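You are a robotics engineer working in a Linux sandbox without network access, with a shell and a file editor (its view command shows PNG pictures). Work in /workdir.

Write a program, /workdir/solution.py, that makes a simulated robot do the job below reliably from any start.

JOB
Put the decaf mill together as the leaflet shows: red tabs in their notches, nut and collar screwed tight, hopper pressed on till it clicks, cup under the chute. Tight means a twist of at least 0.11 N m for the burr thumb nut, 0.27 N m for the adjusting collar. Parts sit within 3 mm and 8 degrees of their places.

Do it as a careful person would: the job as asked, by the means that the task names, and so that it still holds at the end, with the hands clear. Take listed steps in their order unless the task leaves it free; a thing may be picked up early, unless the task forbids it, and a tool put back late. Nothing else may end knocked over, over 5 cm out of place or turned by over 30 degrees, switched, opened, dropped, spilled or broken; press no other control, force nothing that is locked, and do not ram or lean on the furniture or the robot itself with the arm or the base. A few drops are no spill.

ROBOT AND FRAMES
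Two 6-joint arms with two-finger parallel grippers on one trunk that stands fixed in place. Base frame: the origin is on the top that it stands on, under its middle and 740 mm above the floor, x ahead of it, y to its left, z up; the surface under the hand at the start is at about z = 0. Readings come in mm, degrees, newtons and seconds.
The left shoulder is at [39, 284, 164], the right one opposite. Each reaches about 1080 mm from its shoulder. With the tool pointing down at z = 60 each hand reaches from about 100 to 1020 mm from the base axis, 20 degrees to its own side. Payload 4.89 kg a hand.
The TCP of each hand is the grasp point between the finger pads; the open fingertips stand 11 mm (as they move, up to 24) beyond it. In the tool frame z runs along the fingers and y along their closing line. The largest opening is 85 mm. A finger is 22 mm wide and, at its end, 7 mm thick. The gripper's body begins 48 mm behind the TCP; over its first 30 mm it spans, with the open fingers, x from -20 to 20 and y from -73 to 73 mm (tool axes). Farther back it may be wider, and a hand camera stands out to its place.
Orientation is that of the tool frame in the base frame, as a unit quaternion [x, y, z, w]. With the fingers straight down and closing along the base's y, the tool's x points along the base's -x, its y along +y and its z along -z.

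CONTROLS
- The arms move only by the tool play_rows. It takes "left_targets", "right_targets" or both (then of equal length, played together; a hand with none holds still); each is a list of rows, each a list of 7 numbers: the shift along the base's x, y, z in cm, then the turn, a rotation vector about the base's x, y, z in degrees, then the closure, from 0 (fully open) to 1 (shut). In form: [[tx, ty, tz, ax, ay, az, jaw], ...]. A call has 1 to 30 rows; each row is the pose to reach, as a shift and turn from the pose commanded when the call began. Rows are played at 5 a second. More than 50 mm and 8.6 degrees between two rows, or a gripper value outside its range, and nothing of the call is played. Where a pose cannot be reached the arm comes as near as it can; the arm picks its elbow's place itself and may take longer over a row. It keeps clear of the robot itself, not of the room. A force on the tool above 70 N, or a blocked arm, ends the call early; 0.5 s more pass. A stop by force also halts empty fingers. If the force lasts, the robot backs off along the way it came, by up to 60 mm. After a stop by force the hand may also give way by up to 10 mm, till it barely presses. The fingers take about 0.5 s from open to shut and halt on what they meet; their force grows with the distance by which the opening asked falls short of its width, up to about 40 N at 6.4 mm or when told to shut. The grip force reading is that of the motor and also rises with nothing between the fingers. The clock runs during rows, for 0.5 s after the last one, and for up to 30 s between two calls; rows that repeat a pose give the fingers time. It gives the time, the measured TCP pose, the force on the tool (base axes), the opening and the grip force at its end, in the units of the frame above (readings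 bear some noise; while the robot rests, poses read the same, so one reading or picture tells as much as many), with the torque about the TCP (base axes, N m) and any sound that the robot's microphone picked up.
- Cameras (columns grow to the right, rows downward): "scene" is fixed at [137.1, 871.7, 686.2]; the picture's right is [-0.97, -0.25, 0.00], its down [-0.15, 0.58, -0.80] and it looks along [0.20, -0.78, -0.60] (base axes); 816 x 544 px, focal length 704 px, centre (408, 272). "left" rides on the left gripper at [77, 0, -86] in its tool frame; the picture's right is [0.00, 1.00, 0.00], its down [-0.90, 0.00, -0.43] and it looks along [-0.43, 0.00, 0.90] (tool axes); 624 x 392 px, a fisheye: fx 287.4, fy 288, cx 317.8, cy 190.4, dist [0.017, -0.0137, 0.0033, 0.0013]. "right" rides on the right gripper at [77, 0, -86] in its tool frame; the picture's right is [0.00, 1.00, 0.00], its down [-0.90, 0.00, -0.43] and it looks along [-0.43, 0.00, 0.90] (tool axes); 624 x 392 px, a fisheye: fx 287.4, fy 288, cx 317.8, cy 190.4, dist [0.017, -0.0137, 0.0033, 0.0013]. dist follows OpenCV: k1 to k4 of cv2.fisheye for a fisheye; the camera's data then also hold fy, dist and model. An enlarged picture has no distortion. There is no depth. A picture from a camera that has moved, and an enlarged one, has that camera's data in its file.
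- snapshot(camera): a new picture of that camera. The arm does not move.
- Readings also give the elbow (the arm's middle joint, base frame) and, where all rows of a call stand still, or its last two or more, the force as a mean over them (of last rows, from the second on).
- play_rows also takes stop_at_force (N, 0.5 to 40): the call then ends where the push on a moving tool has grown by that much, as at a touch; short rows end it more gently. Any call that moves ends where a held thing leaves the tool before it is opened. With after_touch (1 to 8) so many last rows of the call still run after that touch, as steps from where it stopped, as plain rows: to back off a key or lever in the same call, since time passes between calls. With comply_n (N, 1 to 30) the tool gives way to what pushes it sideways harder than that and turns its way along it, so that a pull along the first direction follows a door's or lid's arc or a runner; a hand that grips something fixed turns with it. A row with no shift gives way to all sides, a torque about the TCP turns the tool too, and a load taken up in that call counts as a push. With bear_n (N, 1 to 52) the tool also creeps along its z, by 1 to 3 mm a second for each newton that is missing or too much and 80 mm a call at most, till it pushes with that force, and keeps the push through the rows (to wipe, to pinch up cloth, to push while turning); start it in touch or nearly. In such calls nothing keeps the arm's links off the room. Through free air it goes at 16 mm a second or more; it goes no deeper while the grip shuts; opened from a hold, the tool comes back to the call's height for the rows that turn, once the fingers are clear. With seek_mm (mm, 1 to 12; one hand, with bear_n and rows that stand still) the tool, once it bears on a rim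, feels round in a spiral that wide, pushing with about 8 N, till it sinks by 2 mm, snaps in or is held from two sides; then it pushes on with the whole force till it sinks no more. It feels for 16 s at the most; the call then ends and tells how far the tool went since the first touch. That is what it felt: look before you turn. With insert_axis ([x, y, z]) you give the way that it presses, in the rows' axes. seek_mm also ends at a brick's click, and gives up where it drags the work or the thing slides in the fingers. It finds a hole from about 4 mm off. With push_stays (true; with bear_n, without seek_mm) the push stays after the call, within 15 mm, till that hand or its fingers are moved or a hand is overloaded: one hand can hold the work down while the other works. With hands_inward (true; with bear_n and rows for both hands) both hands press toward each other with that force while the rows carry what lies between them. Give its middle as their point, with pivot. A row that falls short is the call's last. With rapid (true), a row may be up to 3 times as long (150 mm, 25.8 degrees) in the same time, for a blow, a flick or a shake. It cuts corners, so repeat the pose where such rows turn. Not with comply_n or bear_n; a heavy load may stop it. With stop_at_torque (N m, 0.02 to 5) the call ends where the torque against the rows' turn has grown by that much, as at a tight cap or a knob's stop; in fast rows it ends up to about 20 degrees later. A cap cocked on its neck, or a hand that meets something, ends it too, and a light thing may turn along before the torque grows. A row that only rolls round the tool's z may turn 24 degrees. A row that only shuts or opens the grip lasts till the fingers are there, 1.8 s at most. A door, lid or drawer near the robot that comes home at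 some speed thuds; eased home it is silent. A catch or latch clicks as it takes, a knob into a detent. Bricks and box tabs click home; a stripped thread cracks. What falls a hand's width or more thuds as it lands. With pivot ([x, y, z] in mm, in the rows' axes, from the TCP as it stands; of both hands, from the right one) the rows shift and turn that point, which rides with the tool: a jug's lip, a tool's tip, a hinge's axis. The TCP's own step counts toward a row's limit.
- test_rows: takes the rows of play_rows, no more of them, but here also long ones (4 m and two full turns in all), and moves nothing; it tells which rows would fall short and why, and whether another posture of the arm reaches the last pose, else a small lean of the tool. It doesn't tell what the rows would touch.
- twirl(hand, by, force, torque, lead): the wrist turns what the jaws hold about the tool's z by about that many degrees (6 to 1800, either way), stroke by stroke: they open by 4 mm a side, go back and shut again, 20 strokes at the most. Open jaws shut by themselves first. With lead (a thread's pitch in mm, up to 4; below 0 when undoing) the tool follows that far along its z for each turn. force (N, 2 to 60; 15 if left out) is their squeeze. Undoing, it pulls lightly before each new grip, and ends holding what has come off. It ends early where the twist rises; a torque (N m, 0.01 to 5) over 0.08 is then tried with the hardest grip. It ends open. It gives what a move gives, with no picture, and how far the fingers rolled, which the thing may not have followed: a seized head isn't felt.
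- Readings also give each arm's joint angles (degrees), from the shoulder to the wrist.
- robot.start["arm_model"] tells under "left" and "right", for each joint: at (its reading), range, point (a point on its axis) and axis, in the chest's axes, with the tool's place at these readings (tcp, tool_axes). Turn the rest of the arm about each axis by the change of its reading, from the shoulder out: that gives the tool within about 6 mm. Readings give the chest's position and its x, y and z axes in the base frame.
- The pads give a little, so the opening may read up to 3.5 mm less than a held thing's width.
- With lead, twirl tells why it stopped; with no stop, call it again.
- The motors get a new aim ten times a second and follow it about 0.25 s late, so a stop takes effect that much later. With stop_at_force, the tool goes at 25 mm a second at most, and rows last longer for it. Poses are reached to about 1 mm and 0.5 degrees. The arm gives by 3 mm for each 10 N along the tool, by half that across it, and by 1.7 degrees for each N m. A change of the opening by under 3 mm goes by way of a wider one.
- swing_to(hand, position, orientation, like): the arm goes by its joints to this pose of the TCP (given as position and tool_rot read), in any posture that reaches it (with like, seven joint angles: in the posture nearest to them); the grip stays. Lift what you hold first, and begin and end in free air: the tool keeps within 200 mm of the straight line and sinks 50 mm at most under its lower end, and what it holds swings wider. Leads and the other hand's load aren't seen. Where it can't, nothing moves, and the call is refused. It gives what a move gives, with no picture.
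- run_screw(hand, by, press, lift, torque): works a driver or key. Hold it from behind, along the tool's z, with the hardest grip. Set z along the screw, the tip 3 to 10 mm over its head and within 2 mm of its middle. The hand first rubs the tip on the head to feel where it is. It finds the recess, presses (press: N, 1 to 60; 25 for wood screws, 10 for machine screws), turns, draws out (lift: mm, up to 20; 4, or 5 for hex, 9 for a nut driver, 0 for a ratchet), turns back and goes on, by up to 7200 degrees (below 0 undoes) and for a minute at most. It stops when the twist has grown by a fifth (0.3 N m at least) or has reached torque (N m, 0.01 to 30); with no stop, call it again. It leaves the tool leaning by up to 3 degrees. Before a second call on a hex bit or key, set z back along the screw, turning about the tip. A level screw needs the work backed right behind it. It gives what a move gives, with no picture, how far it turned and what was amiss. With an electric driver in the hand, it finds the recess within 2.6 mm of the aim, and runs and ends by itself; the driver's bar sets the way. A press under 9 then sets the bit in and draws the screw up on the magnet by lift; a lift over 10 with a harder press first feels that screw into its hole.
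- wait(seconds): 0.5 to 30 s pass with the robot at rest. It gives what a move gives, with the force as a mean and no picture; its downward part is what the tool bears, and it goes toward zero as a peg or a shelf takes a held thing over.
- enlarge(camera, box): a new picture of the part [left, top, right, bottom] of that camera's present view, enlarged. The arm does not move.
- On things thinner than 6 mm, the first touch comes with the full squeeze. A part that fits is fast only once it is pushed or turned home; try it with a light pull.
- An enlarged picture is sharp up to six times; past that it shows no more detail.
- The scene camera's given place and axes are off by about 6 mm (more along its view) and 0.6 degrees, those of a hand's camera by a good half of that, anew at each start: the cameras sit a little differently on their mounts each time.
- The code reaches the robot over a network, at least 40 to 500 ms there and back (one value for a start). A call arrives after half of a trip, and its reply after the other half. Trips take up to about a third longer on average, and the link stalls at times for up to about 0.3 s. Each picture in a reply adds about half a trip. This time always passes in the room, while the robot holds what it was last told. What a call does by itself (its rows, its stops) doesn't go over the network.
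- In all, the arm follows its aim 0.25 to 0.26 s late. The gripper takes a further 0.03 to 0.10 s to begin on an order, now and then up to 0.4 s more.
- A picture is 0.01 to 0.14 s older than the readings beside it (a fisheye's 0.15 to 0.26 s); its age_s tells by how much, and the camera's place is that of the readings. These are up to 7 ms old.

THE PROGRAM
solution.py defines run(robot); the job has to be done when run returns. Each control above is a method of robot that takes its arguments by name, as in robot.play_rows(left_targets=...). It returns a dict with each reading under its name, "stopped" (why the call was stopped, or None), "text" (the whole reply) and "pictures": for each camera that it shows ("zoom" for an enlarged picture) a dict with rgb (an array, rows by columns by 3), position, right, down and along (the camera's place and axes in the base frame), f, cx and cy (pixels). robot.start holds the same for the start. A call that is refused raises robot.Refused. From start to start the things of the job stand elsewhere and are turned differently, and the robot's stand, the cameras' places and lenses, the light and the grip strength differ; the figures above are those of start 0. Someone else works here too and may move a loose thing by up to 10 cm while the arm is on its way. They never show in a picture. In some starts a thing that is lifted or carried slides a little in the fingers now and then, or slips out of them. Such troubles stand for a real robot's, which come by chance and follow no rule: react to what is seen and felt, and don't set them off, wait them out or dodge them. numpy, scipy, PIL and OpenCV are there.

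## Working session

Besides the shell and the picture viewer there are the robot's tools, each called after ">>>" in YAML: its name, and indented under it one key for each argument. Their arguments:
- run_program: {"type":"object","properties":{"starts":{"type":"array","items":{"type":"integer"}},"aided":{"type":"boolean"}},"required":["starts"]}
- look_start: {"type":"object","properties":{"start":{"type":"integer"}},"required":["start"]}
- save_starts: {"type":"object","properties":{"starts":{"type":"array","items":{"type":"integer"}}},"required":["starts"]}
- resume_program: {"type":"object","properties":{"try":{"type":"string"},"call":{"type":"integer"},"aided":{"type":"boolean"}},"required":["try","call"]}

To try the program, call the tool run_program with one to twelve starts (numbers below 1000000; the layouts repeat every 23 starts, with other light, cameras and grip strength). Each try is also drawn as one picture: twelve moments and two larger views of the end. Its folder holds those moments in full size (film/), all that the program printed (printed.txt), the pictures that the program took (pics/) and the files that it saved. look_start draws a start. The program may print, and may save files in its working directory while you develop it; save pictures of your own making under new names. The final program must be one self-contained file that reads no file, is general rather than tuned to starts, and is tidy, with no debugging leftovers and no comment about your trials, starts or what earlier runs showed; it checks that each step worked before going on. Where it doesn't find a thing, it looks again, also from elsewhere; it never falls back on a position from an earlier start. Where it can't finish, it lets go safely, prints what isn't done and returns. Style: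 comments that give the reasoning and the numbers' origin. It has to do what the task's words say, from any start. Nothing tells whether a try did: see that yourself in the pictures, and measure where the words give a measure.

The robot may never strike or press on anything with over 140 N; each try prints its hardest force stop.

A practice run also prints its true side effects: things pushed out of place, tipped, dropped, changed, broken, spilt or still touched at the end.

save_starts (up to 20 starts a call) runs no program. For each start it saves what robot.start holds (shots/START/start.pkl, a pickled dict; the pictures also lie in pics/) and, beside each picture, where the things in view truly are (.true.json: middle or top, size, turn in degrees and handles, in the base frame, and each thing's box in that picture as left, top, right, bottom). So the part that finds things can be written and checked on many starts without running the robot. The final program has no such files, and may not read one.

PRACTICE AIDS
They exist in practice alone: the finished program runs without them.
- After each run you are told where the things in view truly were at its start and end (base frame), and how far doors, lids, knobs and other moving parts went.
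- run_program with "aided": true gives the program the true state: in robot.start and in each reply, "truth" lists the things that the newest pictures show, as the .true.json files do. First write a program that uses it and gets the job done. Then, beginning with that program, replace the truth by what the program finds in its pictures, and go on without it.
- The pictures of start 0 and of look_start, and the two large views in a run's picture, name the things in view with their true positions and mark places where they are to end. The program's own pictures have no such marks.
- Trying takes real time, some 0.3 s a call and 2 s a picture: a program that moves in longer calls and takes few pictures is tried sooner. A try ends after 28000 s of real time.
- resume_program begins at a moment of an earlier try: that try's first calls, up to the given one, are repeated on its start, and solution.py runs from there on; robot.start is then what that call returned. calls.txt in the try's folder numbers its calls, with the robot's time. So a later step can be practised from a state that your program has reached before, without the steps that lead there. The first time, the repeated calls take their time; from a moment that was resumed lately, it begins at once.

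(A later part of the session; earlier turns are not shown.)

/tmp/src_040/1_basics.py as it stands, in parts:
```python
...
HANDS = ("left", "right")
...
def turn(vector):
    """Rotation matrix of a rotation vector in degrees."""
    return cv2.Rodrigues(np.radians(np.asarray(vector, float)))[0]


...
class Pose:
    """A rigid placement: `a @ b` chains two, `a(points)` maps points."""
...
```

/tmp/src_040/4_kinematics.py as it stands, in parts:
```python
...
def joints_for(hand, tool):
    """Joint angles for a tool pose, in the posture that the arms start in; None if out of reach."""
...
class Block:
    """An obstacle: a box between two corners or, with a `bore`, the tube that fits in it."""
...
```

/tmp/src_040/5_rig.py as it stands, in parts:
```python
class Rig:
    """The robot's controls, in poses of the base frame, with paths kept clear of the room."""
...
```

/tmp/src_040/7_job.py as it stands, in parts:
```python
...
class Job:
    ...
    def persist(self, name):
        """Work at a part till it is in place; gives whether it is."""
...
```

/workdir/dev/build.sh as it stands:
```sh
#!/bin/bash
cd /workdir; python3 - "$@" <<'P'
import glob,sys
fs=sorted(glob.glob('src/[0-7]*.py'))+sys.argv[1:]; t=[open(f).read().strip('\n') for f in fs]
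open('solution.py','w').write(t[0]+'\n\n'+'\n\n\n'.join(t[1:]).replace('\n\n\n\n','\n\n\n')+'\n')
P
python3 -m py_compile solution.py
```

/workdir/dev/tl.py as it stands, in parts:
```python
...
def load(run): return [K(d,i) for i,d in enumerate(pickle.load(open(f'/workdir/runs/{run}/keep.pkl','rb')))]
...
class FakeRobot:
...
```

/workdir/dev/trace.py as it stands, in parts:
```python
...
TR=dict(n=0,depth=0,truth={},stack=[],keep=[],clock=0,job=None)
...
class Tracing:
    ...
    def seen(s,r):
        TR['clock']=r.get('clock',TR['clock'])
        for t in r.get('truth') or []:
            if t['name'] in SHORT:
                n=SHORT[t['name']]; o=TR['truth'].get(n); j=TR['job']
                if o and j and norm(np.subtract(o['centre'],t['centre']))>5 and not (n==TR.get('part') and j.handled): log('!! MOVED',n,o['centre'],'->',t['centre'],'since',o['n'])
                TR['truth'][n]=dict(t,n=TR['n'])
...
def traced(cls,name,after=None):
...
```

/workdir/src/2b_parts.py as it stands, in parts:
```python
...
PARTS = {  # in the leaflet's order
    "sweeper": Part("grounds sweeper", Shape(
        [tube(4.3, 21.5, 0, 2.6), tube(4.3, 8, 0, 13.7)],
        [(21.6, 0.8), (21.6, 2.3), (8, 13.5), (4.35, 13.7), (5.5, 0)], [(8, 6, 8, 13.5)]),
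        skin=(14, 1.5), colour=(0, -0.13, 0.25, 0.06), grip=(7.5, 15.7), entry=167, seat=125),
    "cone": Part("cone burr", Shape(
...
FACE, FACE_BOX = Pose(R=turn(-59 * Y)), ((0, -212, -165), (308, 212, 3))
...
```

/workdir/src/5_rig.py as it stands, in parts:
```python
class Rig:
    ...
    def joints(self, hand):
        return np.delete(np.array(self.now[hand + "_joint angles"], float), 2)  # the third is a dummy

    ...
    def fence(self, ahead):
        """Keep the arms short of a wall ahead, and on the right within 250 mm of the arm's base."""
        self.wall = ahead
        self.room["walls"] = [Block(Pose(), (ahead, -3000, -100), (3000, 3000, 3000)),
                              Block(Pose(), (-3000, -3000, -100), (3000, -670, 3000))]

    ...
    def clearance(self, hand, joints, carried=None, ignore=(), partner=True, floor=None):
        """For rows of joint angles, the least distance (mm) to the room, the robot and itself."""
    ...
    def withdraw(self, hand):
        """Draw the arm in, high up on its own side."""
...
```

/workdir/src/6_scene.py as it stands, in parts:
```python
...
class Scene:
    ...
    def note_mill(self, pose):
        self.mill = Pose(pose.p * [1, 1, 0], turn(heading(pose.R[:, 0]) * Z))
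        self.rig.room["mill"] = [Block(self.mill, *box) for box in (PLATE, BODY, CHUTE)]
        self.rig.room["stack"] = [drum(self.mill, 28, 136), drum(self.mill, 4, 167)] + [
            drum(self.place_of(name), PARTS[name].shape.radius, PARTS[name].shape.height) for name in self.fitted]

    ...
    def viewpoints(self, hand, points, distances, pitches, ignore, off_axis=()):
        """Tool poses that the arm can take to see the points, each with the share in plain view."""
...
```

```bash
cd /workdir; cat dev/cup.py; echo ------; cat dev/trace.py; echo -----; cat /tmp/l4.py; echo ----; cat dev/tl.py; cat src/0_header.py; diff -r /tmp/src_040 src
```

```text
# practice: only the cup is served, with the stack imagined
def run_cup(self):
    rig,sc=self.rig,self.scene
    _seek=sc.seek
    def seek(*a):
        sc.fitted=[]; _seek(*a); sc.fitted=list(PARTS)[:-1]; sc.note_mill(sc.mill)
    sc.seek=seek
    ok=self.persist('cup')
    for h in HANDS: rig.withdraw(h)
    rig.robot.seen(rig.robot.r.snapshot(camera='scene'))
    print(ok,cup_off(self))
def cup_off(j):
    m,c=TR['truth']['mill'],TR['truth']['cup']; R=turn((m['yaw']-90)*Z)
    if R[:,0]@j.scene.mill.R[:,0]<0: R=turn(180*Z)@R
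    return f"cup off {(np.subtract(c['centre'],m['centre'])@R)[:2]-(48,0)} z {c['centre'][2]} tilt {c['tilt']} age {TR['n']-c['n']}"
Job.run=run_cup
traced(Job,'serve',lambda j,r:cup_off(j))
------


import pickle,os,json,glob,sys,time,functools,traceback
np.set_printoptions(precision=1,suppress=True,linewidth=200)
SHORT={'decaf mill':'mill','grounds sweeper':'sweeper','cone burr':'cone','burr thumb nut':'nut','ring burr':'ring','adjusting collar':'collar','hopper seal':'seal','small hopper':'hopper','small hopper lid':'lid','grounds cup':'cup','mill leaflet':'leaflet','mill parts board':'b1','mill fittings board':'b2'}
TR=dict(n=0,depth=0,truth={},stack=[],keep=[],clock=0,job=None)
LOG=open('log.txt','w')
def log(*a): print(f"{TR['n']:4d} {TR['clock']:6.1f} "+'  '*TR['depth']+' '.join(map(str,a)),file=LOG,flush=True)
def flat(o):
    if isinstance(o,Pose): return ('P',o.p,o.R)
    if isinstance(o,Block): return ('B',flat(o.local),o.half,o.bore)
    if isinstance(o,Grasp): return ('G',flat(vars(o)))
    if isinstance(o,dict): return {k:flat(v) for k,v in o.items() if k!='rgb'}
    if isinstance(o,list): return [flat(v) for v in o]
    if isinstance(o,tuple): return ('T',[flat(v) for v in o])
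    return o
def unflat(o):
    if isinstance(o,tuple):
        if o[0]=='P': return Pose(o[1],o[2])
        if o[0]=='T': return tuple(unflat(v) for v in o[1])
        if o[0]=='G': g=Grasp.__new__(Grasp); vars(g).update(unflat(o[1])); return g
        b=Block.__new__(Block); b.local,b.half,b.bore=unflat(o[1]),o[2],(-np.inf if o[3] is True else None if o[3] is False else o[3]); return b
    if isinstance(o,dict): return {k:unflat(v) for k,v in o.items()}
    if isinstance(o,list): return [unflat(v) for v in o]
    return o
class Tracing:
    def __init__(s,robot): s.r,s.start,s.Refused=robot,robot.start,robot.Refused; s.seen(robot.start)
    def seen(s,r):
        TR['clock']=r.get('clock',TR['clock'])
        for t in r.get('truth') or []:
            if t['name'] in SHORT:
                n=SHORT[t['name']]; o=TR['truth'].get(n); j=TR['job']
                if o and j and norm(np.subtract(o['centre'],t['centre']))>5 and not (n==TR.get('part') and j.handled): log('!! MOVED',n,o['centre'],'->',t['centre'],'since',o['n'])
                TR['truth'][n]=dict(t,n=TR['n'])
    def __getattr__(s,k):
        f=getattr(s.r,k)
        def g(**a):
            try: r=f(**a)
            except s.Refused as e: log('!! REFUSED',k,e); raise
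            TR['n']+=1; s.seen(r)
            if k=='test_rows': log('. test',r['text'][:300].replace('\n',' | '))
            elif k!='enlarge' and not(k=='wait' and a['seconds']==.5 and not r.get('heard') and not r['stopped']):
                h='left' if 'left_targets' in a or a.get('hand')=='left' else 'right' if k!='wait' else (TR['job'].hand or 'right')
                rows=a.get(h+'_targets',[]); opt={x:y for x,y in a.items() if 'targets' not in x and x not in('hand','insert_axis')}
                ex=[l for l in r['text'].split('\n') if not l.startswith(('left_','right_','chest','clock','truth','stopped','pictures','The ')) and l.strip() and 'joints allow' not in l and 'head pan' not in l]
                log('.',k[:5],h[0],len(rows),opt or '','p',np.array(r[h+'_position']),'F',np.array(r[h+'_force']),'gap',r[h+'_finger_gap'],'STOP '+r['stopped'] if r['stopped'] else '',' | '.join(ex)[:260])
            return r
        return g
def versus(name,pose):
    t=TR['truth'].get(name)
    s=f'{name} foot {pose.p} tilt {angle(pose.axis,Z):.1f}'
    if name=='mill':
        s=f'mill {pose.p} head {heading(pose.R[:,0]):.1f}'
        return s+(f" err {(pose([34,0,0])-t['centre'])[:2]} dyaw {wrap(heading(pose.R[:,0])-t['yaw']+90):.1f}" if t else '')
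    if t: s+=f" err {pose(PARTS[name].middle)-t['centre']} truetilt {t['tilt']} age {TR['n']-t['n']}"+(f" dyaw {wrap(heading(pose.R[:,1])-t['yaw'],180):.1f}" if name=='ring' else '')
    return s
def traced(cls,name,after=None):
    f=getattr(cls,name)
    @functools.wraps(f)
    def g(self,*a,**k):
        log('>',name,*[x for x in a if isinstance(x,(str,int,float,bool,np.integer))]); TR['depth']+=1; TR['stack'].append(name); t=time.process_time()
        try:
            r=f(self,*a,**k)
            if after: log('=',after(self,r,*a),f'[{time.process_time()-t:.1f}s]')
            return r
        except Trouble as e: log('!! Trouble',e); raise
        finally: TR['depth']-=1; TR['stack'].pop()
    setattr(cls,name,g)
_fit=fit
def fit(pictures,shape,*a,**k):
    r=_fit(pictures,shape,*a,**k); TR.setdefault('fits',[]).append((r.support,r.pose)); return r
def fits():
    s=' '.join(f'{x:.2f}' for x,_ in TR.get('fits',[])[-6:]); TR['fits']=[]; return 'sup '+s
_enlarge=Rig.enlarge
def enlarge(self,hand,box):
    p=_enlarge(self,hand,box); j=TR['job']
    TR['keep'].append(dict(n=TR['n'],why='/'.join(TR['stack']),part=TR.get('part'),jpg=cv2.imencode('.jpg',p.rgb[:,:,::-1],[1,96])[1],hand=hand,stated=flat(p.stated),f=p.f,centre=p.centre,mounts=flat(p.mounts),tool=flat(p.tool),gap=p.gap,
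        joints={h:self.joints(h) for h in HANDS},held=flat(self.held[hand]),mill=flat(j.scene.mill),at=flat(j.scene.at),fitted=list(j.scene.fitted),truth=dict(TR['truth'])))
    log('. zoom',hand[0],len(TR['keep'])-1); return p
Rig.enlarge=enlarge
def held_text(j):
    n,h=j.rig.held[j.hand]; return f'held {h.p} axis {h.axis*100} | '+versus(n,j.rig.tool(j.hand)@h)
traced(Scene,'seek')
traced(Job,'holds',lambda j,r:r)
traced(Job,'goes_in',lambda j,r,n:f'{r} foot {j.foot()}')
traced(Scene,'survey',lambda s,r,*a:'\n'.join([versus('mill',s.mill)+f' boards {len(s.boards)} chances {[p.p for p in r]}']+[' '*24+versus(n,p) for n,p in s.at.items()]))
traced(Scene,'calibrate',lambda s,r,h:f'mount {s.rig.mounts[h].p} {turn_of(s.rig.mounts[h].R)*10}/10 '+versus('mill',s.mill)+' '+fits())
traced(Scene,'examine',lambda s,r,h,n:versus(n,s.at[n])+' '+fits())
traced(Scene,'confirm',lambda s,r,h,n,p:versus(n,s.at[n])+' '+fits())
traced(Scene,'look_at_mill',lambda s,r,h:versus('mill',s.mill)+' '+fits())
traced(Scene,'look_at_holder',lambda s,r,h:versus('mill',s.mill)+' '+fits())
traced(Rig,'allows',lambda s,r,*a:r)
traced(Scene,'inspect',lambda s,r,h,n:f'{r} '+' '.join(f'{x:.2f}:{(s.place_of(n).inverse()@p).p}/{angle(p.axis,Z):.1f}' for x,p in TR['fits'][-1:])+fits()[:0]+' true '+versus(n,s.place_of(n)))
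traced(Scene,'find_on_mill',lambda s,r,n:(versus(n,r[0]) if r else 'none')+' '+fits())
_persist=Job.persist
Job.persist=lambda j,n:n in j.scene.fitted or _persist(j,n)
traced(Job,'choose_grasp',lambda j,g,*a:f'{g.hand} local {g.local.p} lean {angle(g.local.axis,-Z):.0f} merit {g.merit:.1f}')
traced(Job,'take',lambda j,r,n:held_text(j))
traced(Job,'look_in_hand',lambda j,r:held_text(j)+' '+fits())
traced(Job,'lower',lambda j,r,*a:f'{r} foot {j.foot()}')
traced(Job,'press',lambda j,r,*a:f'foot {j.foot()}')
traced(Job,'drive_home',lambda j,r,*a:f'foot {j.foot()} latched {j.rig.latched}')
traced(Job,'serve',lambda j,r,*a:f'foot {j.foot()}')
for _n in('lift','let_go','set_down','set_in','recover','click_again'): traced(Job,_n)
for _n in('make_way','withdraw'): traced(Rig,_n)
_mount=Job.mount
def mount(self,name):
    TR['part']=name; tag=f"{name}{TR['n']}"
    if 'rig' in vars(self) and TR['n']:
        pickle.dump(flat(dict(job={k:v for k,v in vars(self).items() if k not in('rig','scene')},scene={k:v for k,v in {**vars(self.scene),'first_look':[]}.items() if k!='rig'},
            rig={k:v for k,v in vars(self.rig).items() if k not in('robot','now','random')},n=TR['n'],truth=TR['truth'])),open(f'cp_{tag}.pkl','wb'))
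    log('=====',tag); return _mount(self,name)
Job.mount=mount
RESUME=None
def run(robot):
    robot=Tracing(robot)
    if RESUME:
        d=unflat(pickle.load(open(RESUME,'rb'))); job=Job.__new__(Job); vars(job).update(d['job']); rig=job.rig=Rig.__new__(Rig); rig.at_rest=False; rig.latched='hopper' in d['scene']['fitted']; vars(rig).update(d['rig'])
        rig.robot,rig.now,rig.random=robot,robot.start,np.random.default_rng(0); sc=job.scene=Scene.__new__(Scene); vars(sc).update(d['scene']); sc.rig=rig; TR['n']=d['n']; TR['truth']={**d['truth'],**TR['truth']}
    else: job=Job(robot)
    TR['job']=job
    try: job.run()
    except BaseException: log(traceback.format_exc()); raise
    finally: pickle.dump(TR['keep'],open('keep.pkl','wb')); log('END')
-----
exec(open('/tmp/l3.py').read().split('L=Pose')[0])
def setup(s,wall=205):
    T={}
    for f in glob.glob(f'/workdir/shots/{s}/pics/*.true.json'):
        d=json.load(open(f))
        for t in (d if isinstance(d,list) else d.get('things',d)): T[t['name']]=t
    m,t=T['decaf mill'],T['mill leaflet']; job=Job(FakeRobot); sc,rig=job.scene,job.rig
    R=turn((t['yaw']+90)*Z); sc.leaflet=Pose(np.array(t['centre'])*[1,1,0]-R@(96.5,0,0),R); rig.room['leaflet']=[Block(sc.leaflet@FACE,*FACE_BOX)]; rig.fence(sc.leaflet.p[0]+wall)
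    R=turn((m['yaw']-90)*Z); sc.fitted=list(PARTS)[:-1]; sc.note_mill(Pose(m['centre']-R@(34,0,0),R)); return job
if __name__=='__main__':
  job=setup(4); sc,rig=job.scene,job.rig; part=PARTS['cup']; print(list(rig.room))
  for hand in HANDS:
    for lean in (6,12,18,24,30,-18,-24,-30,-38):
        R=DOWN@turn(-lean*Y); grip=Pose(part.tips*Z-R@(0,0,tip_reach(part.width)),R); grip=grip.shifted(10*(Z+grip.axis))
        for aside in range(-75,76,15):
            tool=sc.mill@Pose((82,0,14),turn((aside-heading(-grip.axis))*Z))@grip; qs=[joints_for(hand,t) for t in [tool]+job.way_out(tool)]
            if any(q is None for q in qs): continue
            c,r,l=bigger(hand,np.array(qs),hand_balls(61))
            d=np.array([min((b.distance(c)-r).min() for b in bl) for bl in rig.room.values()])
            if np.delete(d,0).min()>0 and d[0]>-40: print(hand,lean,aside,d.round(0))
----
import sys,glob,json,pickle,time,os,gc
for f in sorted(glob.glob('/workdir/src/[1-7]*.py')): exec(compile(open(f).read(),f,'exec'))
np.set_printoptions(precision=2,suppress=True,linewidth=190)
_t=open('/workdir/dev/trace.py').read(); exec(_t[_t.index('def flat'):_t.index('class Tracing')])
_l=open('/workdir/dev/lib.py').read(); exec(_l[_l.index('def draw'):_l.index('def solve_dims')])
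class K:
    def __init__(s,d,i): vars(s).update(d); s.i=i; s.mill=unflat(s.mill); s.at=unflat(s.at); s.held=unflat(s.held); s._p=None
    @property
    def pic(s):
        if s._p is None:
            st=unflat(s.stated); s._p=Picture(dict(rgb=cv2.imdecode(s.jpg,1)[:,:,::-1].copy(),position=st.p,right=st.R[:,0],down=st.R[:,1],along=st.R[:,2],f=s.f,cx=s.centre[0]+.5,cy=s.centre[1]+.5),s.hand,unflat(s.mounts),unflat(s.tool),s.gap)
        return s._p
def load(run): return [K(d,i) for i,d in enumerate(pickle.load(open(f'/workdir/runs/{run}/keep.pkl','rb')))]
def label(im,t): cv2.putText(im,t,(3,14),0,.5,(255,255,0),1); return im
class FakeRobot:
    start=pickle.load(open('/workdir/shots/14/start.pkl','rb'))
"""Puts the decaf mill together in the leaflet's order: grounds sweeper, cone burr, thumb nut, ring
burr, collar, seal, hopper, lid and cup.

The hand cameras find all things by their edges. Those are known, so two pictures place a part
to half a millimetre, once the cameras' mounts have been measured on the mill itself. The rest
is by touch and ear: how deep a part sinks, the twist of a thread, the hopper's click.

Lengths are in mm, angles in degrees, forces in newtons.
"""

diff -r /tmp/src_040/2b_parts.py src/2b_parts.py
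74,76c74,80
< RIDGE = 6  # its height; it leaves the cup 1.6 mm of play
< # The plate's edges round the cup's place, seen from there.
< APRON = Shape(lines=[((46, -48, z), (46, 48, z)) for z in (-13, -0.8)]
---
> RIDGE = 6  # its height at most; it leaves the cup a good millimetre of play
> ARC = np.array([turn(degrees * Z) @ X for degrees in np.linspace(80, 280, 17)])  # it is open toward +x
> # The ridge and the plate's edges, seen from the cup's place. Either alone can be matched some 3 mm
> # off: the ridge's top with its own foot, and the plate with its shadow.
> APRON = Shape([tube(27.8, 31.9, 0, 5.5)],
>               lines=[radius * ARC[k:k + 2] + z * Z for radius, z in tube(27.8, 31.9, 0, 5.5) for k in range(16)]
>               + [((46, -48, z), (46, 48, z)) for z in (-13, -0.8)]
diff -r /tmp/src_040/5_rig.py src/5_rig.py
5a6
>     BULGE = 32  # the forearm's end touches things so much sooner than its outline suggests
159,161c160,164
<         moving, size = centres[:, link > 0], radii[link > 0]
<         for block in MAST + FEET + [b for name, blocks in self.room.items() if name not in ignore for b in blocks]:
<             least = np.minimum(least, (block.distance(moving) - size).min(axis=1))
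---
>         moving = centres[:, link > 0]
>         things = [block for name, blocks in self.room.items() if name not in ignore for block in blocks]
>         for blocks, size in ((MAST + FEET, radii), (things, radii + self.BULGE * (link == 2))):
>             for block in blocks:
>                 least = np.minimum(least, (block.distance(moving) - size[link > 0]).min(axis=1))
diff -r /tmp/src_040/6_scene.py src/6_scene.py
124a125
>         self.find_wall(pictures)
167a169,182
>     def find_wall(self, pictures):
>         """The table ends 210 to 255 mm behind the leaflet's foot, where the wood's warmth drops by 0.05 or more."""
>         wood = None
>         for depth in (170, *range(208, 261, 4)):
>             line = grid(self.leaflet.p + (depth, -450, 0), (0, 200), 10)  # to the right of the easel
>             seen = np.vstack([picture.colours(line[picture.shows(line)])
>                               for picture in pictures if picture.hand == "right"])
>             if len(seen) < 15:
>                 return
>             warmth = np.median(tone(seen)[:, 1])
>             wood = warmth if wood is None else wood
>             if warmth < wood - 0.03:
>                 return self.rig.fence(self.leaflet.p[0] + depth - 6)
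> 
432c447
<         """Measure the cup's place by the plate's edges round it, looking past the cup in the hand."""
---
>         """Measure the cup's place by its ridge and the plate's edges, looking past the cup in the hand."""
441,444c456,461
<         rough = best_places([picture], APRON, [place @ turned for turned in spun(range(-4, 5))],
<                             grid((0, 0, 0), 8, 1), 1)[0][1]
<         found = fit([picture], APRON, rough, [2, 2, 0.1, 0.01, 0.01, 1], (1.6, 1, 0.7), covers)
<         if found.support < 0.3:
---
>         stances = [place @ turned for turned in spun(range(-4, 5))]
>         rough = [place] + [pose for _, pose in
>                            best_places([picture], APRON, stances, grid((0, 0, 0), 8, 1), 0.7, 5, 1.3)]
>         found = max((fit([picture], APRON, pose, [2, 2, 0.1, 0.01, 0.01, 1], (1.2, 0.7), covers) for pose in rough),
>                     key=lambda match: match.support)
>         if found.support < 0.33:
```

```bash
cd /workdir; sed -n 268,296p src/6_scene.py; cat > /tmp/b1.py <<'E'
exec(open('/workdir/dev/tl.py').read())
def truth(s):
    T={}
    for f in glob.glob(f'/workdir/shots/{s}/pics/*.true.json'):
        d=json.load(open(f))
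        for t in (d if isinstance(d,list) else d.get('things',d)): T[t['name']]=t
    return T
for s in range(23):
    FakeRobot.start=pickle.load(open(f'/workdir/shots/{s}/start.pkl','rb'))
    job=Job(FakeRobot); sc,rig=job.scene,job.rig
    out=[]
    for B in (0,32):
        Rig.BULGE=B
        out.append([round(float(rig.clearance(h,rig.joints(h)[None])[0])) for h in HANDS])
    T=truth(s); m,t=T['decaf mill'],T['mill leaflet']
    R=turn((t['yaw']+90)*Z); sc.leaflet=Pose(np.array(t['centre'])*[1,1,0]-R@(96.5,0,0),R); rig.room['leaflet']=[Block(sc.leaflet@FACE,*FACE_BOX)]; rig.fence(sc.leaflet.p[0]+205)
    R=turn((m['yaw']-90)*Z); sc.note_mill(Pose(m['centre']-R@(34,0,0),R)); rig.floor=95
    point=sc.mill(148*Z)
    for B in (0,32):
        Rig.BULGE=B; row=[]
        for hand in HANDS:
            for roll, pitch, distance, *off_axis in ((0, 25, 340), (0, 0, 150), (100, 5, 270, 12, 30), (100, 0, 190),(0, -20, 190), (-100, 0, 190), (-100, 5, 270, 12, -30)):
                try:
                    views = sc.viewpoints(hand, point[None], (distance, distance + 50), (pitch,), ("stack",), off_axis)[0]
                    v=min(views, key=lambda view: abs(joints_for(hand, view)[5] - roll) + view.p[2] / 2)
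                    row.append(round(joints_for(hand,v)[5]))
                except Trouble as e: row.append('X')
        out.append(row)
    print(s,out[0],out[1],'same' if out[2]==out[3] else (out[2],out[3]),flush=True)
E
timeout 280 python3 /tmp/b1.py
```

```text
        for name in PARTS:
            self.forget(name)
        for name, score, pose in sorted(matches, key=lambda match: -match[1]):
            rivals = list(self.at.items()) + [match for match in possible if match[0] == name]
            taken = any(norm((pose(PARTS[name].middle) - place(PARTS[rival].middle))[:2])
                        < 0.7 * (PARTS[name].shape.radius + PARTS[rival].shape.radius)
                        for rival, place in rivals if PARTS[rival].shape.radius > 0.6 * PARTS[name].shape.radius)
            if score > self.MATCH and not taken:
                possible.append((name, pose))
                if name not in self.at:
                    self.note(name, pose)
        return possible

    # --- close looks

    def viewpoints(self, hand, points, distances, pitches, ignore, off_axis=()):
        """Tool poses that the arm can take to see the points, each with the share in plain view."""
        rig = self.rig
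        views = [rig.aiming(hand, points.mean(axis=0), upright(yaw) @ turn(pitch * Y), distance, *off_axis)
                 for yaw in range(0, 360, 20) for pitch in pitches for distance in distances]
        views = list(itertools.compress(views, rig.rate(hand, views, partner=False) > rig.ROOMY + 2))
        if not views:
            raise Trouble(f"the {hand} camera cannot get a view")
        blocks = [block for name, some in rig.room.items() if name not in ignore for block in some] + MAST + FEET
        eyes = np.array([view(rig.camera[hand].p) for view in views])[:, None]
        hidden = [hidden_by([(-block.half, block.half)], block.local(points + 0 * eyes), block.local(eyes))
                  for block in blocks]
        return views, 1 - np.any(hidden, axis=0).mean(axis=1)

0 [12, 47] [12, 47] same
1 [12, 19] [12, 19] same
2 [34, 12] [34, 12] same
3 [18, 12] [18, 12] same
4 [58, 12] [58, 12] same
5 [12, 82] [12, 82] same
6 [12, 20] [12, 20] ([6, 9, 98, 110, 12, -91, -100, 7, 10, 108, 91, 13, -91, -108], [6, 9, 98, 110, 12, -91, -100, 7, 10, 78, 91, 13, -91, -79])
7 [54, 12] [54, 12] same
8 [19, 12] [19, 12] same
9 [12, 79] [12, 79] same
10 [76, 12] [76, 12] same
11 [12, 19] [12, 19] same
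12 [12, 24] [12, 24] ([-7, -9, 99, 91, -12, -90, -99, 6, 9, 106, 110, 12, -91, -109], [-7, -9, 99, 91, -12, -90, -99, 6, 9, 76, 110, 12, -91, -80])
13 [31, 12] [31, 12] same
14 [35, 12] [35, 12] same
15 [12, 18] [12, 18] same
16 [19, 12] [19, 12] same
17 [12, 40] [12, 40] same
18 [12, 19] [12, 19] same
19 [12, 39] [12, 39] same
20 [12, 23] [12, 23] same
21 [83, 12] [83, 12] same
22 [12, 33] [12, 33] same
```

```bash
cd /workdir; cat > dev/cup.py <<'E'
# practice: only the cup is served, with the stack imagined
_seek0=Scene.seek
def _seek1(sc,*a):
    sc.fitted=[]; _seek0(sc,*a); sc.fitted=list(PARTS)[:-1]; sc.note_mill(sc.mill)
Scene.seek=_seek1
def run_cup(self):
    rig,sc=self.rig,self.scene
    ok=self.persist('cup')
    for h in HANDS: rig.withdraw(h)
    rig.robot.seen(rig.robot.r.snapshot(camera='scene'))
    print(ok,cup_off(self))
def cup_off(j):
    m,c=TR['truth']['mill'],TR['truth']['cup']; R=turn((m['yaw']-90)*Z)
    if R[:,0]@j.scene.mill.R[:,0]<0: R=turn(180*Z)@R
    return f"cup off {(np.subtract(c['centre'],m['centre'])@R)[:2]-(48,0)} z {c['centre'][2]} tilt {c['tilt']} age {TR['n']-c['n']}"
Job.run=run_cup
traced(Job,'serve',lambda j,r:cup_off(j))
E
dev/build.sh dev/trace.py dev/cup.py
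```

```text
(no output)
```

>>> run_program:
  starts: [4,13,19,12,6,8,20,21]
  aided: true

```text
start 4: the program ran to its end; ended at 185 s after 107 calls; force stops 0; side effects: none; picture: runs/043_start4/film.png
truly, at the start (base frame, mm): decaf mill middle [531.0, -10.0, 84.0], turned 97.0 degrees; grounds sweeper middle [289.0, 61.0, 7.0], turned -2.0 degrees; cone burr middle [389.0, 290.0, 17.0], turned -31.0 degrees; ring burr middle [406.0, 143.0, 26.0], turned 94.0 degrees; hopper seal middle [477.0, -138.0, 10.0], turned -66.0 degrees; small hopper lid middle [293.0, -356.0, 14.0], turned -34.0 degrees; grounds cup middle [299.0, -41.0, 28.0], turned 15.0 degrees; burr thumb nut middle [227.0, -83.0, 7.0], turned 14.0 degrees; adjusting collar middle [265.0, 158.0, 17.0], turned -133.0 degrees; small hopper middle [427.0, -287.0, 44.0], turned -53.0 degrees; mill leaflet middle [594.0, 360.0, 133.0], turned -90.0 degrees; mill fittings board middle [340.0, -204.0, 4.0], turned -89.0 degrees; mill parts board middle [345.0, 226.0, 4.0], turned -91.0 degrees
truly, at the end (base frame, mm): decaf mill middle [531.0, -10.0, 84.0], turned 97.0 degrees; grounds sweeper middle [289.0, 61.0, 7.0], turned -2.0 degrees; cone burr middle [389.0, 290.0, 17.0], turned -31.0 degrees; ring burr middle [406.0, 143.0, 26.0], turned 94.0 degrees; hopper seal middle [477.0, -138.0, 10.0], turned -66.0 degrees; small hopper lid middle [293.0, -356.0, 14.0], turned -34.0 degrees; grounds cup middle [579.0, -5.0, 42.0], turned 142.0 degrees; burr thumb nut middle [227.0, -83.0, 7.0], turned 14.0 degrees; adjusting collar middle [265.0, 158.0, 17.0], turned -133.0 degrees; small hopper middle [427.0, -287.0, 44.0], turned -53.0 degrees; mill leaflet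 middle [594.0, 360.0, 133.0], turned -90.0 degrees; mill parts board middle [345.0, 226.0, 4.0], turned -91.0 degrees; mill fittings board middle [340.0, -204.0, 4.0], turned -89.0 degrees
True cup off [ 0.3 -0.9] z 42.0 tilt 0 age 0

start 13: the program ran to its end; ended at 359 s after 184 calls; force stops 0; side effects: none; picture: runs/043_start13/film.png
truly, at the start (base frame, mm): decaf mill middle [460.0, -66.0, 84.0], turned 88.0 degrees; grounds sweeper middle [138.0, -189.0, 7.0], turned 80.0 degrees; cone burr middle [424.0, 251.0, 17.0], turned -40.0 degrees; ring burr middle [333.0, 323.0, 18.0], turned -97.0 degrees; hopper seal middle [166.0, 0.0, 5.0], turned 55.0 degrees; small hopper lid middle [356.0, -255.0, 22.0], turned -101.0 degrees; grounds cup middle [177.0, -98.0, 28.0], turned 175.0 degrees; burr thumb nut middle [383.0, 32.0, 7.0], turned -2.0 degrees; adjusting collar middle [291.0, 114.0, 17.0], turned -28.0 degrees; small hopper middle [551.0, -316.0, 36.0], turned 144.0 degrees; mill leaflet middle [614.0, 218.0, 133.0], turned -91.0 degrees; mill parts board middle [331.0, 172.0, 4.0], turned -88.0 degrees; mill fittings board middle [333.0, -259.0, 4.0], turned -92.0 degrees
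truly, at the end (base frame, mm): decaf mill middle [460.0, -66.0, 84.0], turned 88.0 degrees; grounds sweeper middle [117.0, -230.0, 7.0], turned 81.0 degrees; cone burr middle [424.0, 251.0, 17.0], turned -40.0 degrees; ring burr middle [333.0, 323.0, 18.0], turned -97.0 degrees; hopper seal middle [166.0, 0.0, 5.0], turned 55.0 degrees; small hopper lid middle [356.0, -255.0, 22.0], turned -101.0 degrees; grounds cup middle [508.0, -68.0, 42.0], turned -23.0 degrees; burr thumb nut middle [383.0, 32.0, 7.0], turned -2.0 degrees; adjusting collar middle [291.0, 114.0, 17.0], turned -28.0 degrees; small hopper middle [551.0, -316.0, 36.0], turned 144.0 degrees; mill fittings board middle [333.0, -259.0, 4.0], turned -92.0 degrees; mill leaflet middle [614.0, 218.0, 133.0], turned -91.0 degrees; mill parts board middle [331.0, 172.0, 4.0], turned -88.0 degrees
grounds cup: it slipped out of the fingers
True cup off [ 0.  -0.3] z 42.0 tilt 0 age 0

start 19: the program ran to its end; ended at 183 s after 108 calls; force stops 0; side effects: none; picture: runs/043_start19/film.png
truly, at the start (base frame, mm): decaf mill middle [300.0, 48.0, 84.0], turned 93.0 degrees; grounds sweeper middle [197.0, 306.0, 15.0], turned 92.0 degrees; cone burr middle [136.0, 288.0, 17.0], turned 162.0 degrees; ring burr middle [342.0, 283.0, 26.0], turned 51.0 degrees; hopper seal middle [263.0, -167.0, 13.0], turned 86.0 degrees; small hopper lid middle [125.0, -22.0, 18.0], turned 104.0 degrees; grounds cup middle [122.0, -206.0, 36.0], turned 118.0 degrees; adjusting collar middle [84.0, 104.0, 9.0], turned -54.0 degrees; small hopper middle [338.0, -329.0, 36.0], turned -172.0 degrees; mill leaflet middle [507.0, 375.0, 133.0], turned -93.0 degrees; mill parts board middle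 [240.0, 270.0, 4.0], turned -90.0 degrees
truly, at the end (base frame, mm): decaf mill middle [300.0, 48.0, 84.0], turned 93.0 degrees; grounds sweeper middle [197.0, 306.0, 15.0], turned 92.0 degrees; cone burr middle [136.0, 288.0, 17.0], turned 162.0 degrees; ring burr middle [342.0, 283.0, 26.0], turned 51.0 degrees; hopper seal middle [263.0, -167.0, 13.0], turned 86.0 degrees; small hopper lid middle [125.0, -22.0, 18.0], turned 104.0 degrees; grounds cup middle [349.0, 51.0, 42.0], turned 137.0 degrees; burr thumb nut middle [23.0, 288.0, 7.0], turned 130.0 degrees; adjusting collar middle [84.0, 104.0, 9.0], turned -54.0 degrees; small hopper middle [338.0, -329.0, 36.0], turned -172.0 degrees; mill leaflet middle [507.0, 375.0, 133.0], turned -93.0 degrees; mill parts board middle [240.0, 270.0, 4.0], turned -90.0 degrees; mill fittings board middle [240.0, -150.0, 4.0], turned -90.0 degrees
True cup off [1.1 0.4] z 42.0 tilt 0 age 0

start 12: the program ran to its end; ended at 174 s after 106 calls; force stops 0; side effects: none; picture: runs/043_start12/film.png
truly, at the start (base frame, mm): decaf mill middle [274.0, -3.0, 84.0], turned 97.0 degrees; grounds sweeper middle [149.0, 299.0, 15.0], turned 141.0 degrees; cone burr middle [252.0, 199.0, 17.0], turned -77.0 degrees; ring burr middle [12.0, 208.0, 18.0], turned 78.0 degrees; hopper seal middle [138.0, -125.0, 13.0], turned -87.0 degrees; small hopper lid middle [121.0, -255.0, 20.0], turned 42.0 degrees; grounds cup middle [292.0, -171.0, 36.0], turned -109.0 degrees; burr thumb nut middle [102.0, 53.0, 7.0], turned 66.0 degrees; adjusting collar middle [247.0, 315.0, 17.0], turned -75.0 degrees; small hopper middle [328.0, -314.0, 41.0], turned 155.0 degrees; mill leaflet middle [518.0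, 268.0, 133.0], turned -90.0 degrees
truly, at the end (base frame, mm): decaf mill middle [274.0, -3.0, 84.0], turned 97.0 degrees; grounds sweeper middle [149.0, 299.0, 15.0], turned 141.0 degrees; cone burr middle [252.0, 199.0, 17.0], turned -77.0 degrees; ring burr middle [12.0, 208.0, 18.0], turned 78.0 degrees; hopper seal middle [138.0, -125.0, 13.0], turned -87.0 degrees; small hopper lid middle [121.0, -255.0, 20.0], turned 42.0 degrees; grounds cup middle [322.0, 4.0, 42.0], turned 49.0 degrees; burr thumb nut middle [102.0, 53.0, 7.0], turned 66.0 degrees; adjusting collar middle [247.0, 315.0, 17.0], turned -75.0 degrees; small hopper middle [328.0, -314.0, 41.0], turned 155.0 degrees; mill leaflet middle [518.0, 268.0, 133.0], turned -90.0 degrees; mill parts board middle [240.0, 220.0, 4.0], turned -90.0 degrees; mill fittings board middle [250.0, -197.0, 4.0], turned -87.0 degrees
True cup off [0.5 1.1] z 42.0 tilt 0 age 0

start 6: the program ran to its end; ended at 165 s after 106 calls; force stops 0; side effects: none; picture: runs/043_start6/film.png
truly, at the start (base frame, mm): decaf mill middle [207.0, 10.0, 84.0], turned -100.0 degrees; grounds sweeper middle [59.0, 275.0, 7.0], turned 22.0 degrees; cone burr middle [352.0, 241.0, 17.0], turned -143.0 degrees; ring burr middle [129.0, 130.0, 26.0], turned 90.0 degrees; hopper seal middle [380.0, -91.0, 9.0], turned -115.0 degrees; small hopper lid middle [105.0, -252.0, 20.0], turned -79.0 degrees; grounds cup middle [217.0, -137.0, 36.0], turned 144.0 degrees; burr thumb nut middle [211.0, 300.0, 15.0], turned 26.0 degrees; adjusting collar middle [251.0, 231.0, 17.0], turned 6.0 degrees; small hopper middle [260.0, -258.0, 44.0], turned -170.0 degrees; mill leaflet middle [510.0, 256.0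, 133.0], turned -89.0 degrees; mill fittings board middle [240.0, -200.0, 4.0], turned -90.0 degrees
truly, at the end (base frame, mm): decaf mill middle [207.0, 10.0, 84.0], turned -100.0 degrees; grounds sweeper middle [59.0, 275.0, 7.0], turned 22.0 degrees; cone burr middle [352.0, 241.0, 17.0], turned -143.0 degrees; ring burr middle [129.0, 130.0, 26.0], turned 90.0 degrees; hopper seal middle [380.0, -91.0, 9.0], turned -115.0 degrees; small hopper lid middle [105.0, -252.0, 20.0], turned -79.0 degrees; grounds cup middle [161.0, 17.0, 42.0], turned 132.0 degrees; burr thumb nut middle [211.0, 300.0, 15.0], turned 26.0 degrees; adjusting collar middle [251.0, 231.0, 17.0], turned 6.0 degrees; small hopper middle [260.0, -258.0, 44.0], turned -170.0 degrees; mill leaflet middle [510.0, 256.0, 133.0], turned -89.0 degrees; mill parts board middle [240.0, 220.0, 4.0], turned -90.0 degrees; mill fittings board middle [240.0, -200.0, 4.0], turned -90.0 degrees
True cup off [-1.5  1.1] z 42.0 tilt 0 age 0

start 8: the program ran to its end; ended at 212 s after 108 calls; force stops 0; side effects: none; picture: runs/043_start8/film.png
truly, at the start (base frame, mm): decaf mill middle [240.0, 10.0, 84.0], turned -90.0 degrees; grounds sweeper middle [76.0, 90.0, 7.0], turned 41.0 degrees; cone burr middle [42.0, 172.0, 9.0], turned 25.0 degrees; ring burr middle [93.0, 270.0, 22.0], turned 7.0 degrees; hopper seal middle [123.0, -103.0, 13.0], turned 90.0 degrees; small hopper lid middle [128.0, -245.0, 22.0], turned 32.0 degrees; grounds cup middle [257.0, -166.0, 36.0], turned 153.0 degrees; burr thumb nut middle [179.0, 145.0, 15.0], turned -14.0 degrees; adjusting collar middle [309.0, 162.0, 17.0], turned -49.0 degrees; small hopper middle [388.0, -251.0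, 40.0], turned -149.0 degrees; mill leaflet middle [510.0, 338.0, 133.0], turned -88.0 degrees; mill parts board middle [240.0, 220.0, 4.0], turned -90.0 degrees
truly, at the end (base frame, mm): decaf mill middle [240.0, 10.0, 84.0], turned -90.0 degrees; grounds sweeper middle [76.0, 90.0, 7.0], turned 41.0 degrees; cone burr middle [42.0, 172.0, 9.0], turned 25.0 degrees; ring burr middle [93.0, 270.0, 22.0], turned 7.0 degrees; hopper seal middle [123.0, -103.0, 13.0], turned 90.0 degrees; small hopper lid middle [128.0, -245.0, 22.0], turned 32.0 degrees; grounds cup middle [192.0, 10.0, 42.0], turned 104.0 degrees; burr thumb nut middle [179.0, 145.0, 15.0], turned -14.0 degrees; adjusting collar middle [309.0, 162.0, 17.0], turned -49.0 degrees; small hopper middle [388.0, -251.0, 40.0], turned -149.0 degrees; mill leaflet middle [510.0, 338.0, 133.0], turned -88.0 degrees; mill parts board middle [240.0, 220.0, 4.0], turned -90.0 degrees; mill fittings board middle [231.0, -193.0, 4.0], turned -86.0 degrees
True cup off [ 0. -0.] z 42.0 tilt 0 age 0

start 20: the program ran to its end; ended at 169 s after 108 calls; force stops 0; side effects: none; picture: runs/043_start20/film.png
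truly, at the start (base frame, mm): decaf mill middle [336.0, 5.0, 84.0], turned -91.0 degrees; grounds sweeper middle [238.0, 108.0, 13.0], turned 93.0 degrees; cone burr middle [228.0, 320.0, 17.0], turned -60.0 degrees; ring burr middle [186.0, 13.0, 18.0], turned -156.0 degrees; hopper seal middle [162.0, 140.0, 5.0], turned 80.0 degrees; small hopper lid middle [170.0, -242.0, 18.0], turned 71.0 degrees; grounds cup middle [451.0, -167.0, 36.0], turned -94.0 degrees; burr thumb nut middle [404.0, 365.0, 7.0], turned -24.0 degrees; adjusting collar middle [302.0, 243.0, 17.0], turned 111.0 degrees; small hopper middle [326.0, -221.0, 44.0], turned -88.0 degrees; mill leaflet middle [621.0, 323.0, 133.0], turned -90.0 degrees
truly, at the end (base frame, mm): decaf mill middle [336.0, 5.0, 84.0], turned -91.0 degrees; grounds sweeper middle [238.0, 108.0, 13.0], turned 93.0 degrees; cone burr middle [228.0, 320.0, 17.0], turned -60.0 degrees; ring burr middle [186.0, 13.0, 18.0], turned -156.0 degrees; hopper seal middle [162.0, 140.0, 5.0], turned 80.0 degrees; small hopper lid middle [170.0, -242.0, 18.0], turned 71.0 degrees; grounds cup middle [288.0, 5.0, 42.0], turned -110.0 degrees; burr thumb nut middle [404.0, 365.0, 7.0], turned -24.0 degrees; adjusting collar middle [302.0, 243.0, 17.0], turned 111.0 degrees; small hopper middle [326.0, -221.0, 44.0], turned -88.0 degrees; mill parts board middle [340.0, 220.0, 4.0], turned -90.0 degrees; mill leaflet middle [621.0, 323.0, 133.0], turned -90.0 degrees; mill fittings board middle [332.0, -197.0, 4.0], turned -97.0 degrees
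True cup off [-0.   0.8] z 42.0 tilt 0 age 0

start 21: the program ran to its end; ended at 167 s after 107 calls; force stops 0; side effects: none; picture: runs/043_start21/film.png
truly, at the start (base frame, mm): decaf mill middle [340.0, 10.0, 84.0], turned -90.0 degrees; grounds sweeper middle [330.0, 269.0, 15.0], turned 89.0 degrees; cone burr middle [446.0, 126.0, 17.0], turned -37.0 degrees; ring burr middle [194.0, 338.0, 19.0], turned -129.0 degrees; hopper seal middle [332.0, -134.0, 13.0], turned -98.0 degrees; small hopper lid middle [295.0, -295.0, 22.0], turned -162.0 degrees; grounds cup middle [114.0, -65.0, 28.0], turned 89.0 degrees; burr thumb nut middle [402.0, 398.0, 7.0], turned 128.0 degrees; adjusting collar middle [186.0, 45.0, 9.0], turned 64.0 degrees; small hopper middle [517.0, 1.0, 36.0], turned 48.0 degrees; mill leaflet middle [583.0, 319.0, 133.0], turned -89.0 degrees; mill parts board middle [340.0, 220.0, 4.0], turned -90.0 degrees
truly, at the end (base frame, mm): decaf mill middle [340.0, 10.0, 84.0], turned -90.0 degrees; grounds sweeper middle [330.0, 269.0, 15.0], turned 89.0 degrees; cone burr middle [446.0, 126.0, 17.0], turned -37.0 degrees; ring burr middle [194.0, 338.0, 19.0], turned -129.0 degrees; hopper seal middle [332.0, -134.0, 13.0], turned -98.0 degrees; small hopper lid middle [295.0, -295.0, 22.0], turned -162.0 degrees; grounds cup middle [292.0, 10.0, 42.0], turned -31.0 degrees; burr thumb nut middle [402.0, 398.0, 7.0], turned 128.0 degrees; adjusting collar middle [186.0, 45.0, 9.0], turned 64.0 degrees; small hopper middle [517.0, 1.0, 36.0], turned 48.0 degrees; mill leaflet middle [583.0, 319.0, 133.0], turned -89.0 degrees; mill parts board middle [340.0, 220.0, 4.0], turned -90.0 degrees; mill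 fittings board middle [340.0, -200.0, 4.0], turned -90.0 degrees
True cup off [ 0. -0.] z 42.0 tilt 0 age 0
```

```bash
cd /workdir; grep -n -E "MOVED|Trouble|leant|heard|STOP" runs/043_start13/log.txt | cut -c1-240 | head -20; grep -l leant runs/043_*/log.txt; dev/build.sh; awk 'length>120' solution.py | wc -l; cp solution.py dev/solution_044.py; rm -rf /tmp/src_044; cp -r src /tmp/src_044; md5sum solution.py; grep -n -E "open\(|pickle|truth" solution.py
```

```text
118:  86  142.9   !! MOVED sweeper [138.0, -189.0, 7.0] -> [117.0, -230.0, 7.0] since 85
119:  86  142.9   . play_ r 6  p [ 173.3 -101.1  163.5] F [-0.7  0.2 -0.4] gap 0.1 STOP stopped in row 6 (right hand): the held thing left the tool; the commanded pose is now the measured one 
120:  86  142.9   !! Trouble it slipped out of the fingers
202: 136  268.6   . play_ l 13 {'stop_at_force': 3} p [120.8 166.4  43.5] F [0.1 0.7 1.2] gap 53.6 STOP stopped in row 10 (left hand): the force on the tool changed by as much as was asked; the commanded pose now lies on the row's line, as 
263: 174  339.6     . play_ l 9 {'stop_at_force': 3} p [511.3 -68.3  63.8] F [1.1 0.5 1.3] gap 53.3 STOP stopped in row 9 (left hand): the force on the tool changed by as much as was asked; the commanded pose now lies on the row's line, as 
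0
17a5a8e1626c923f586cb3ed2c388346  solution.py
```

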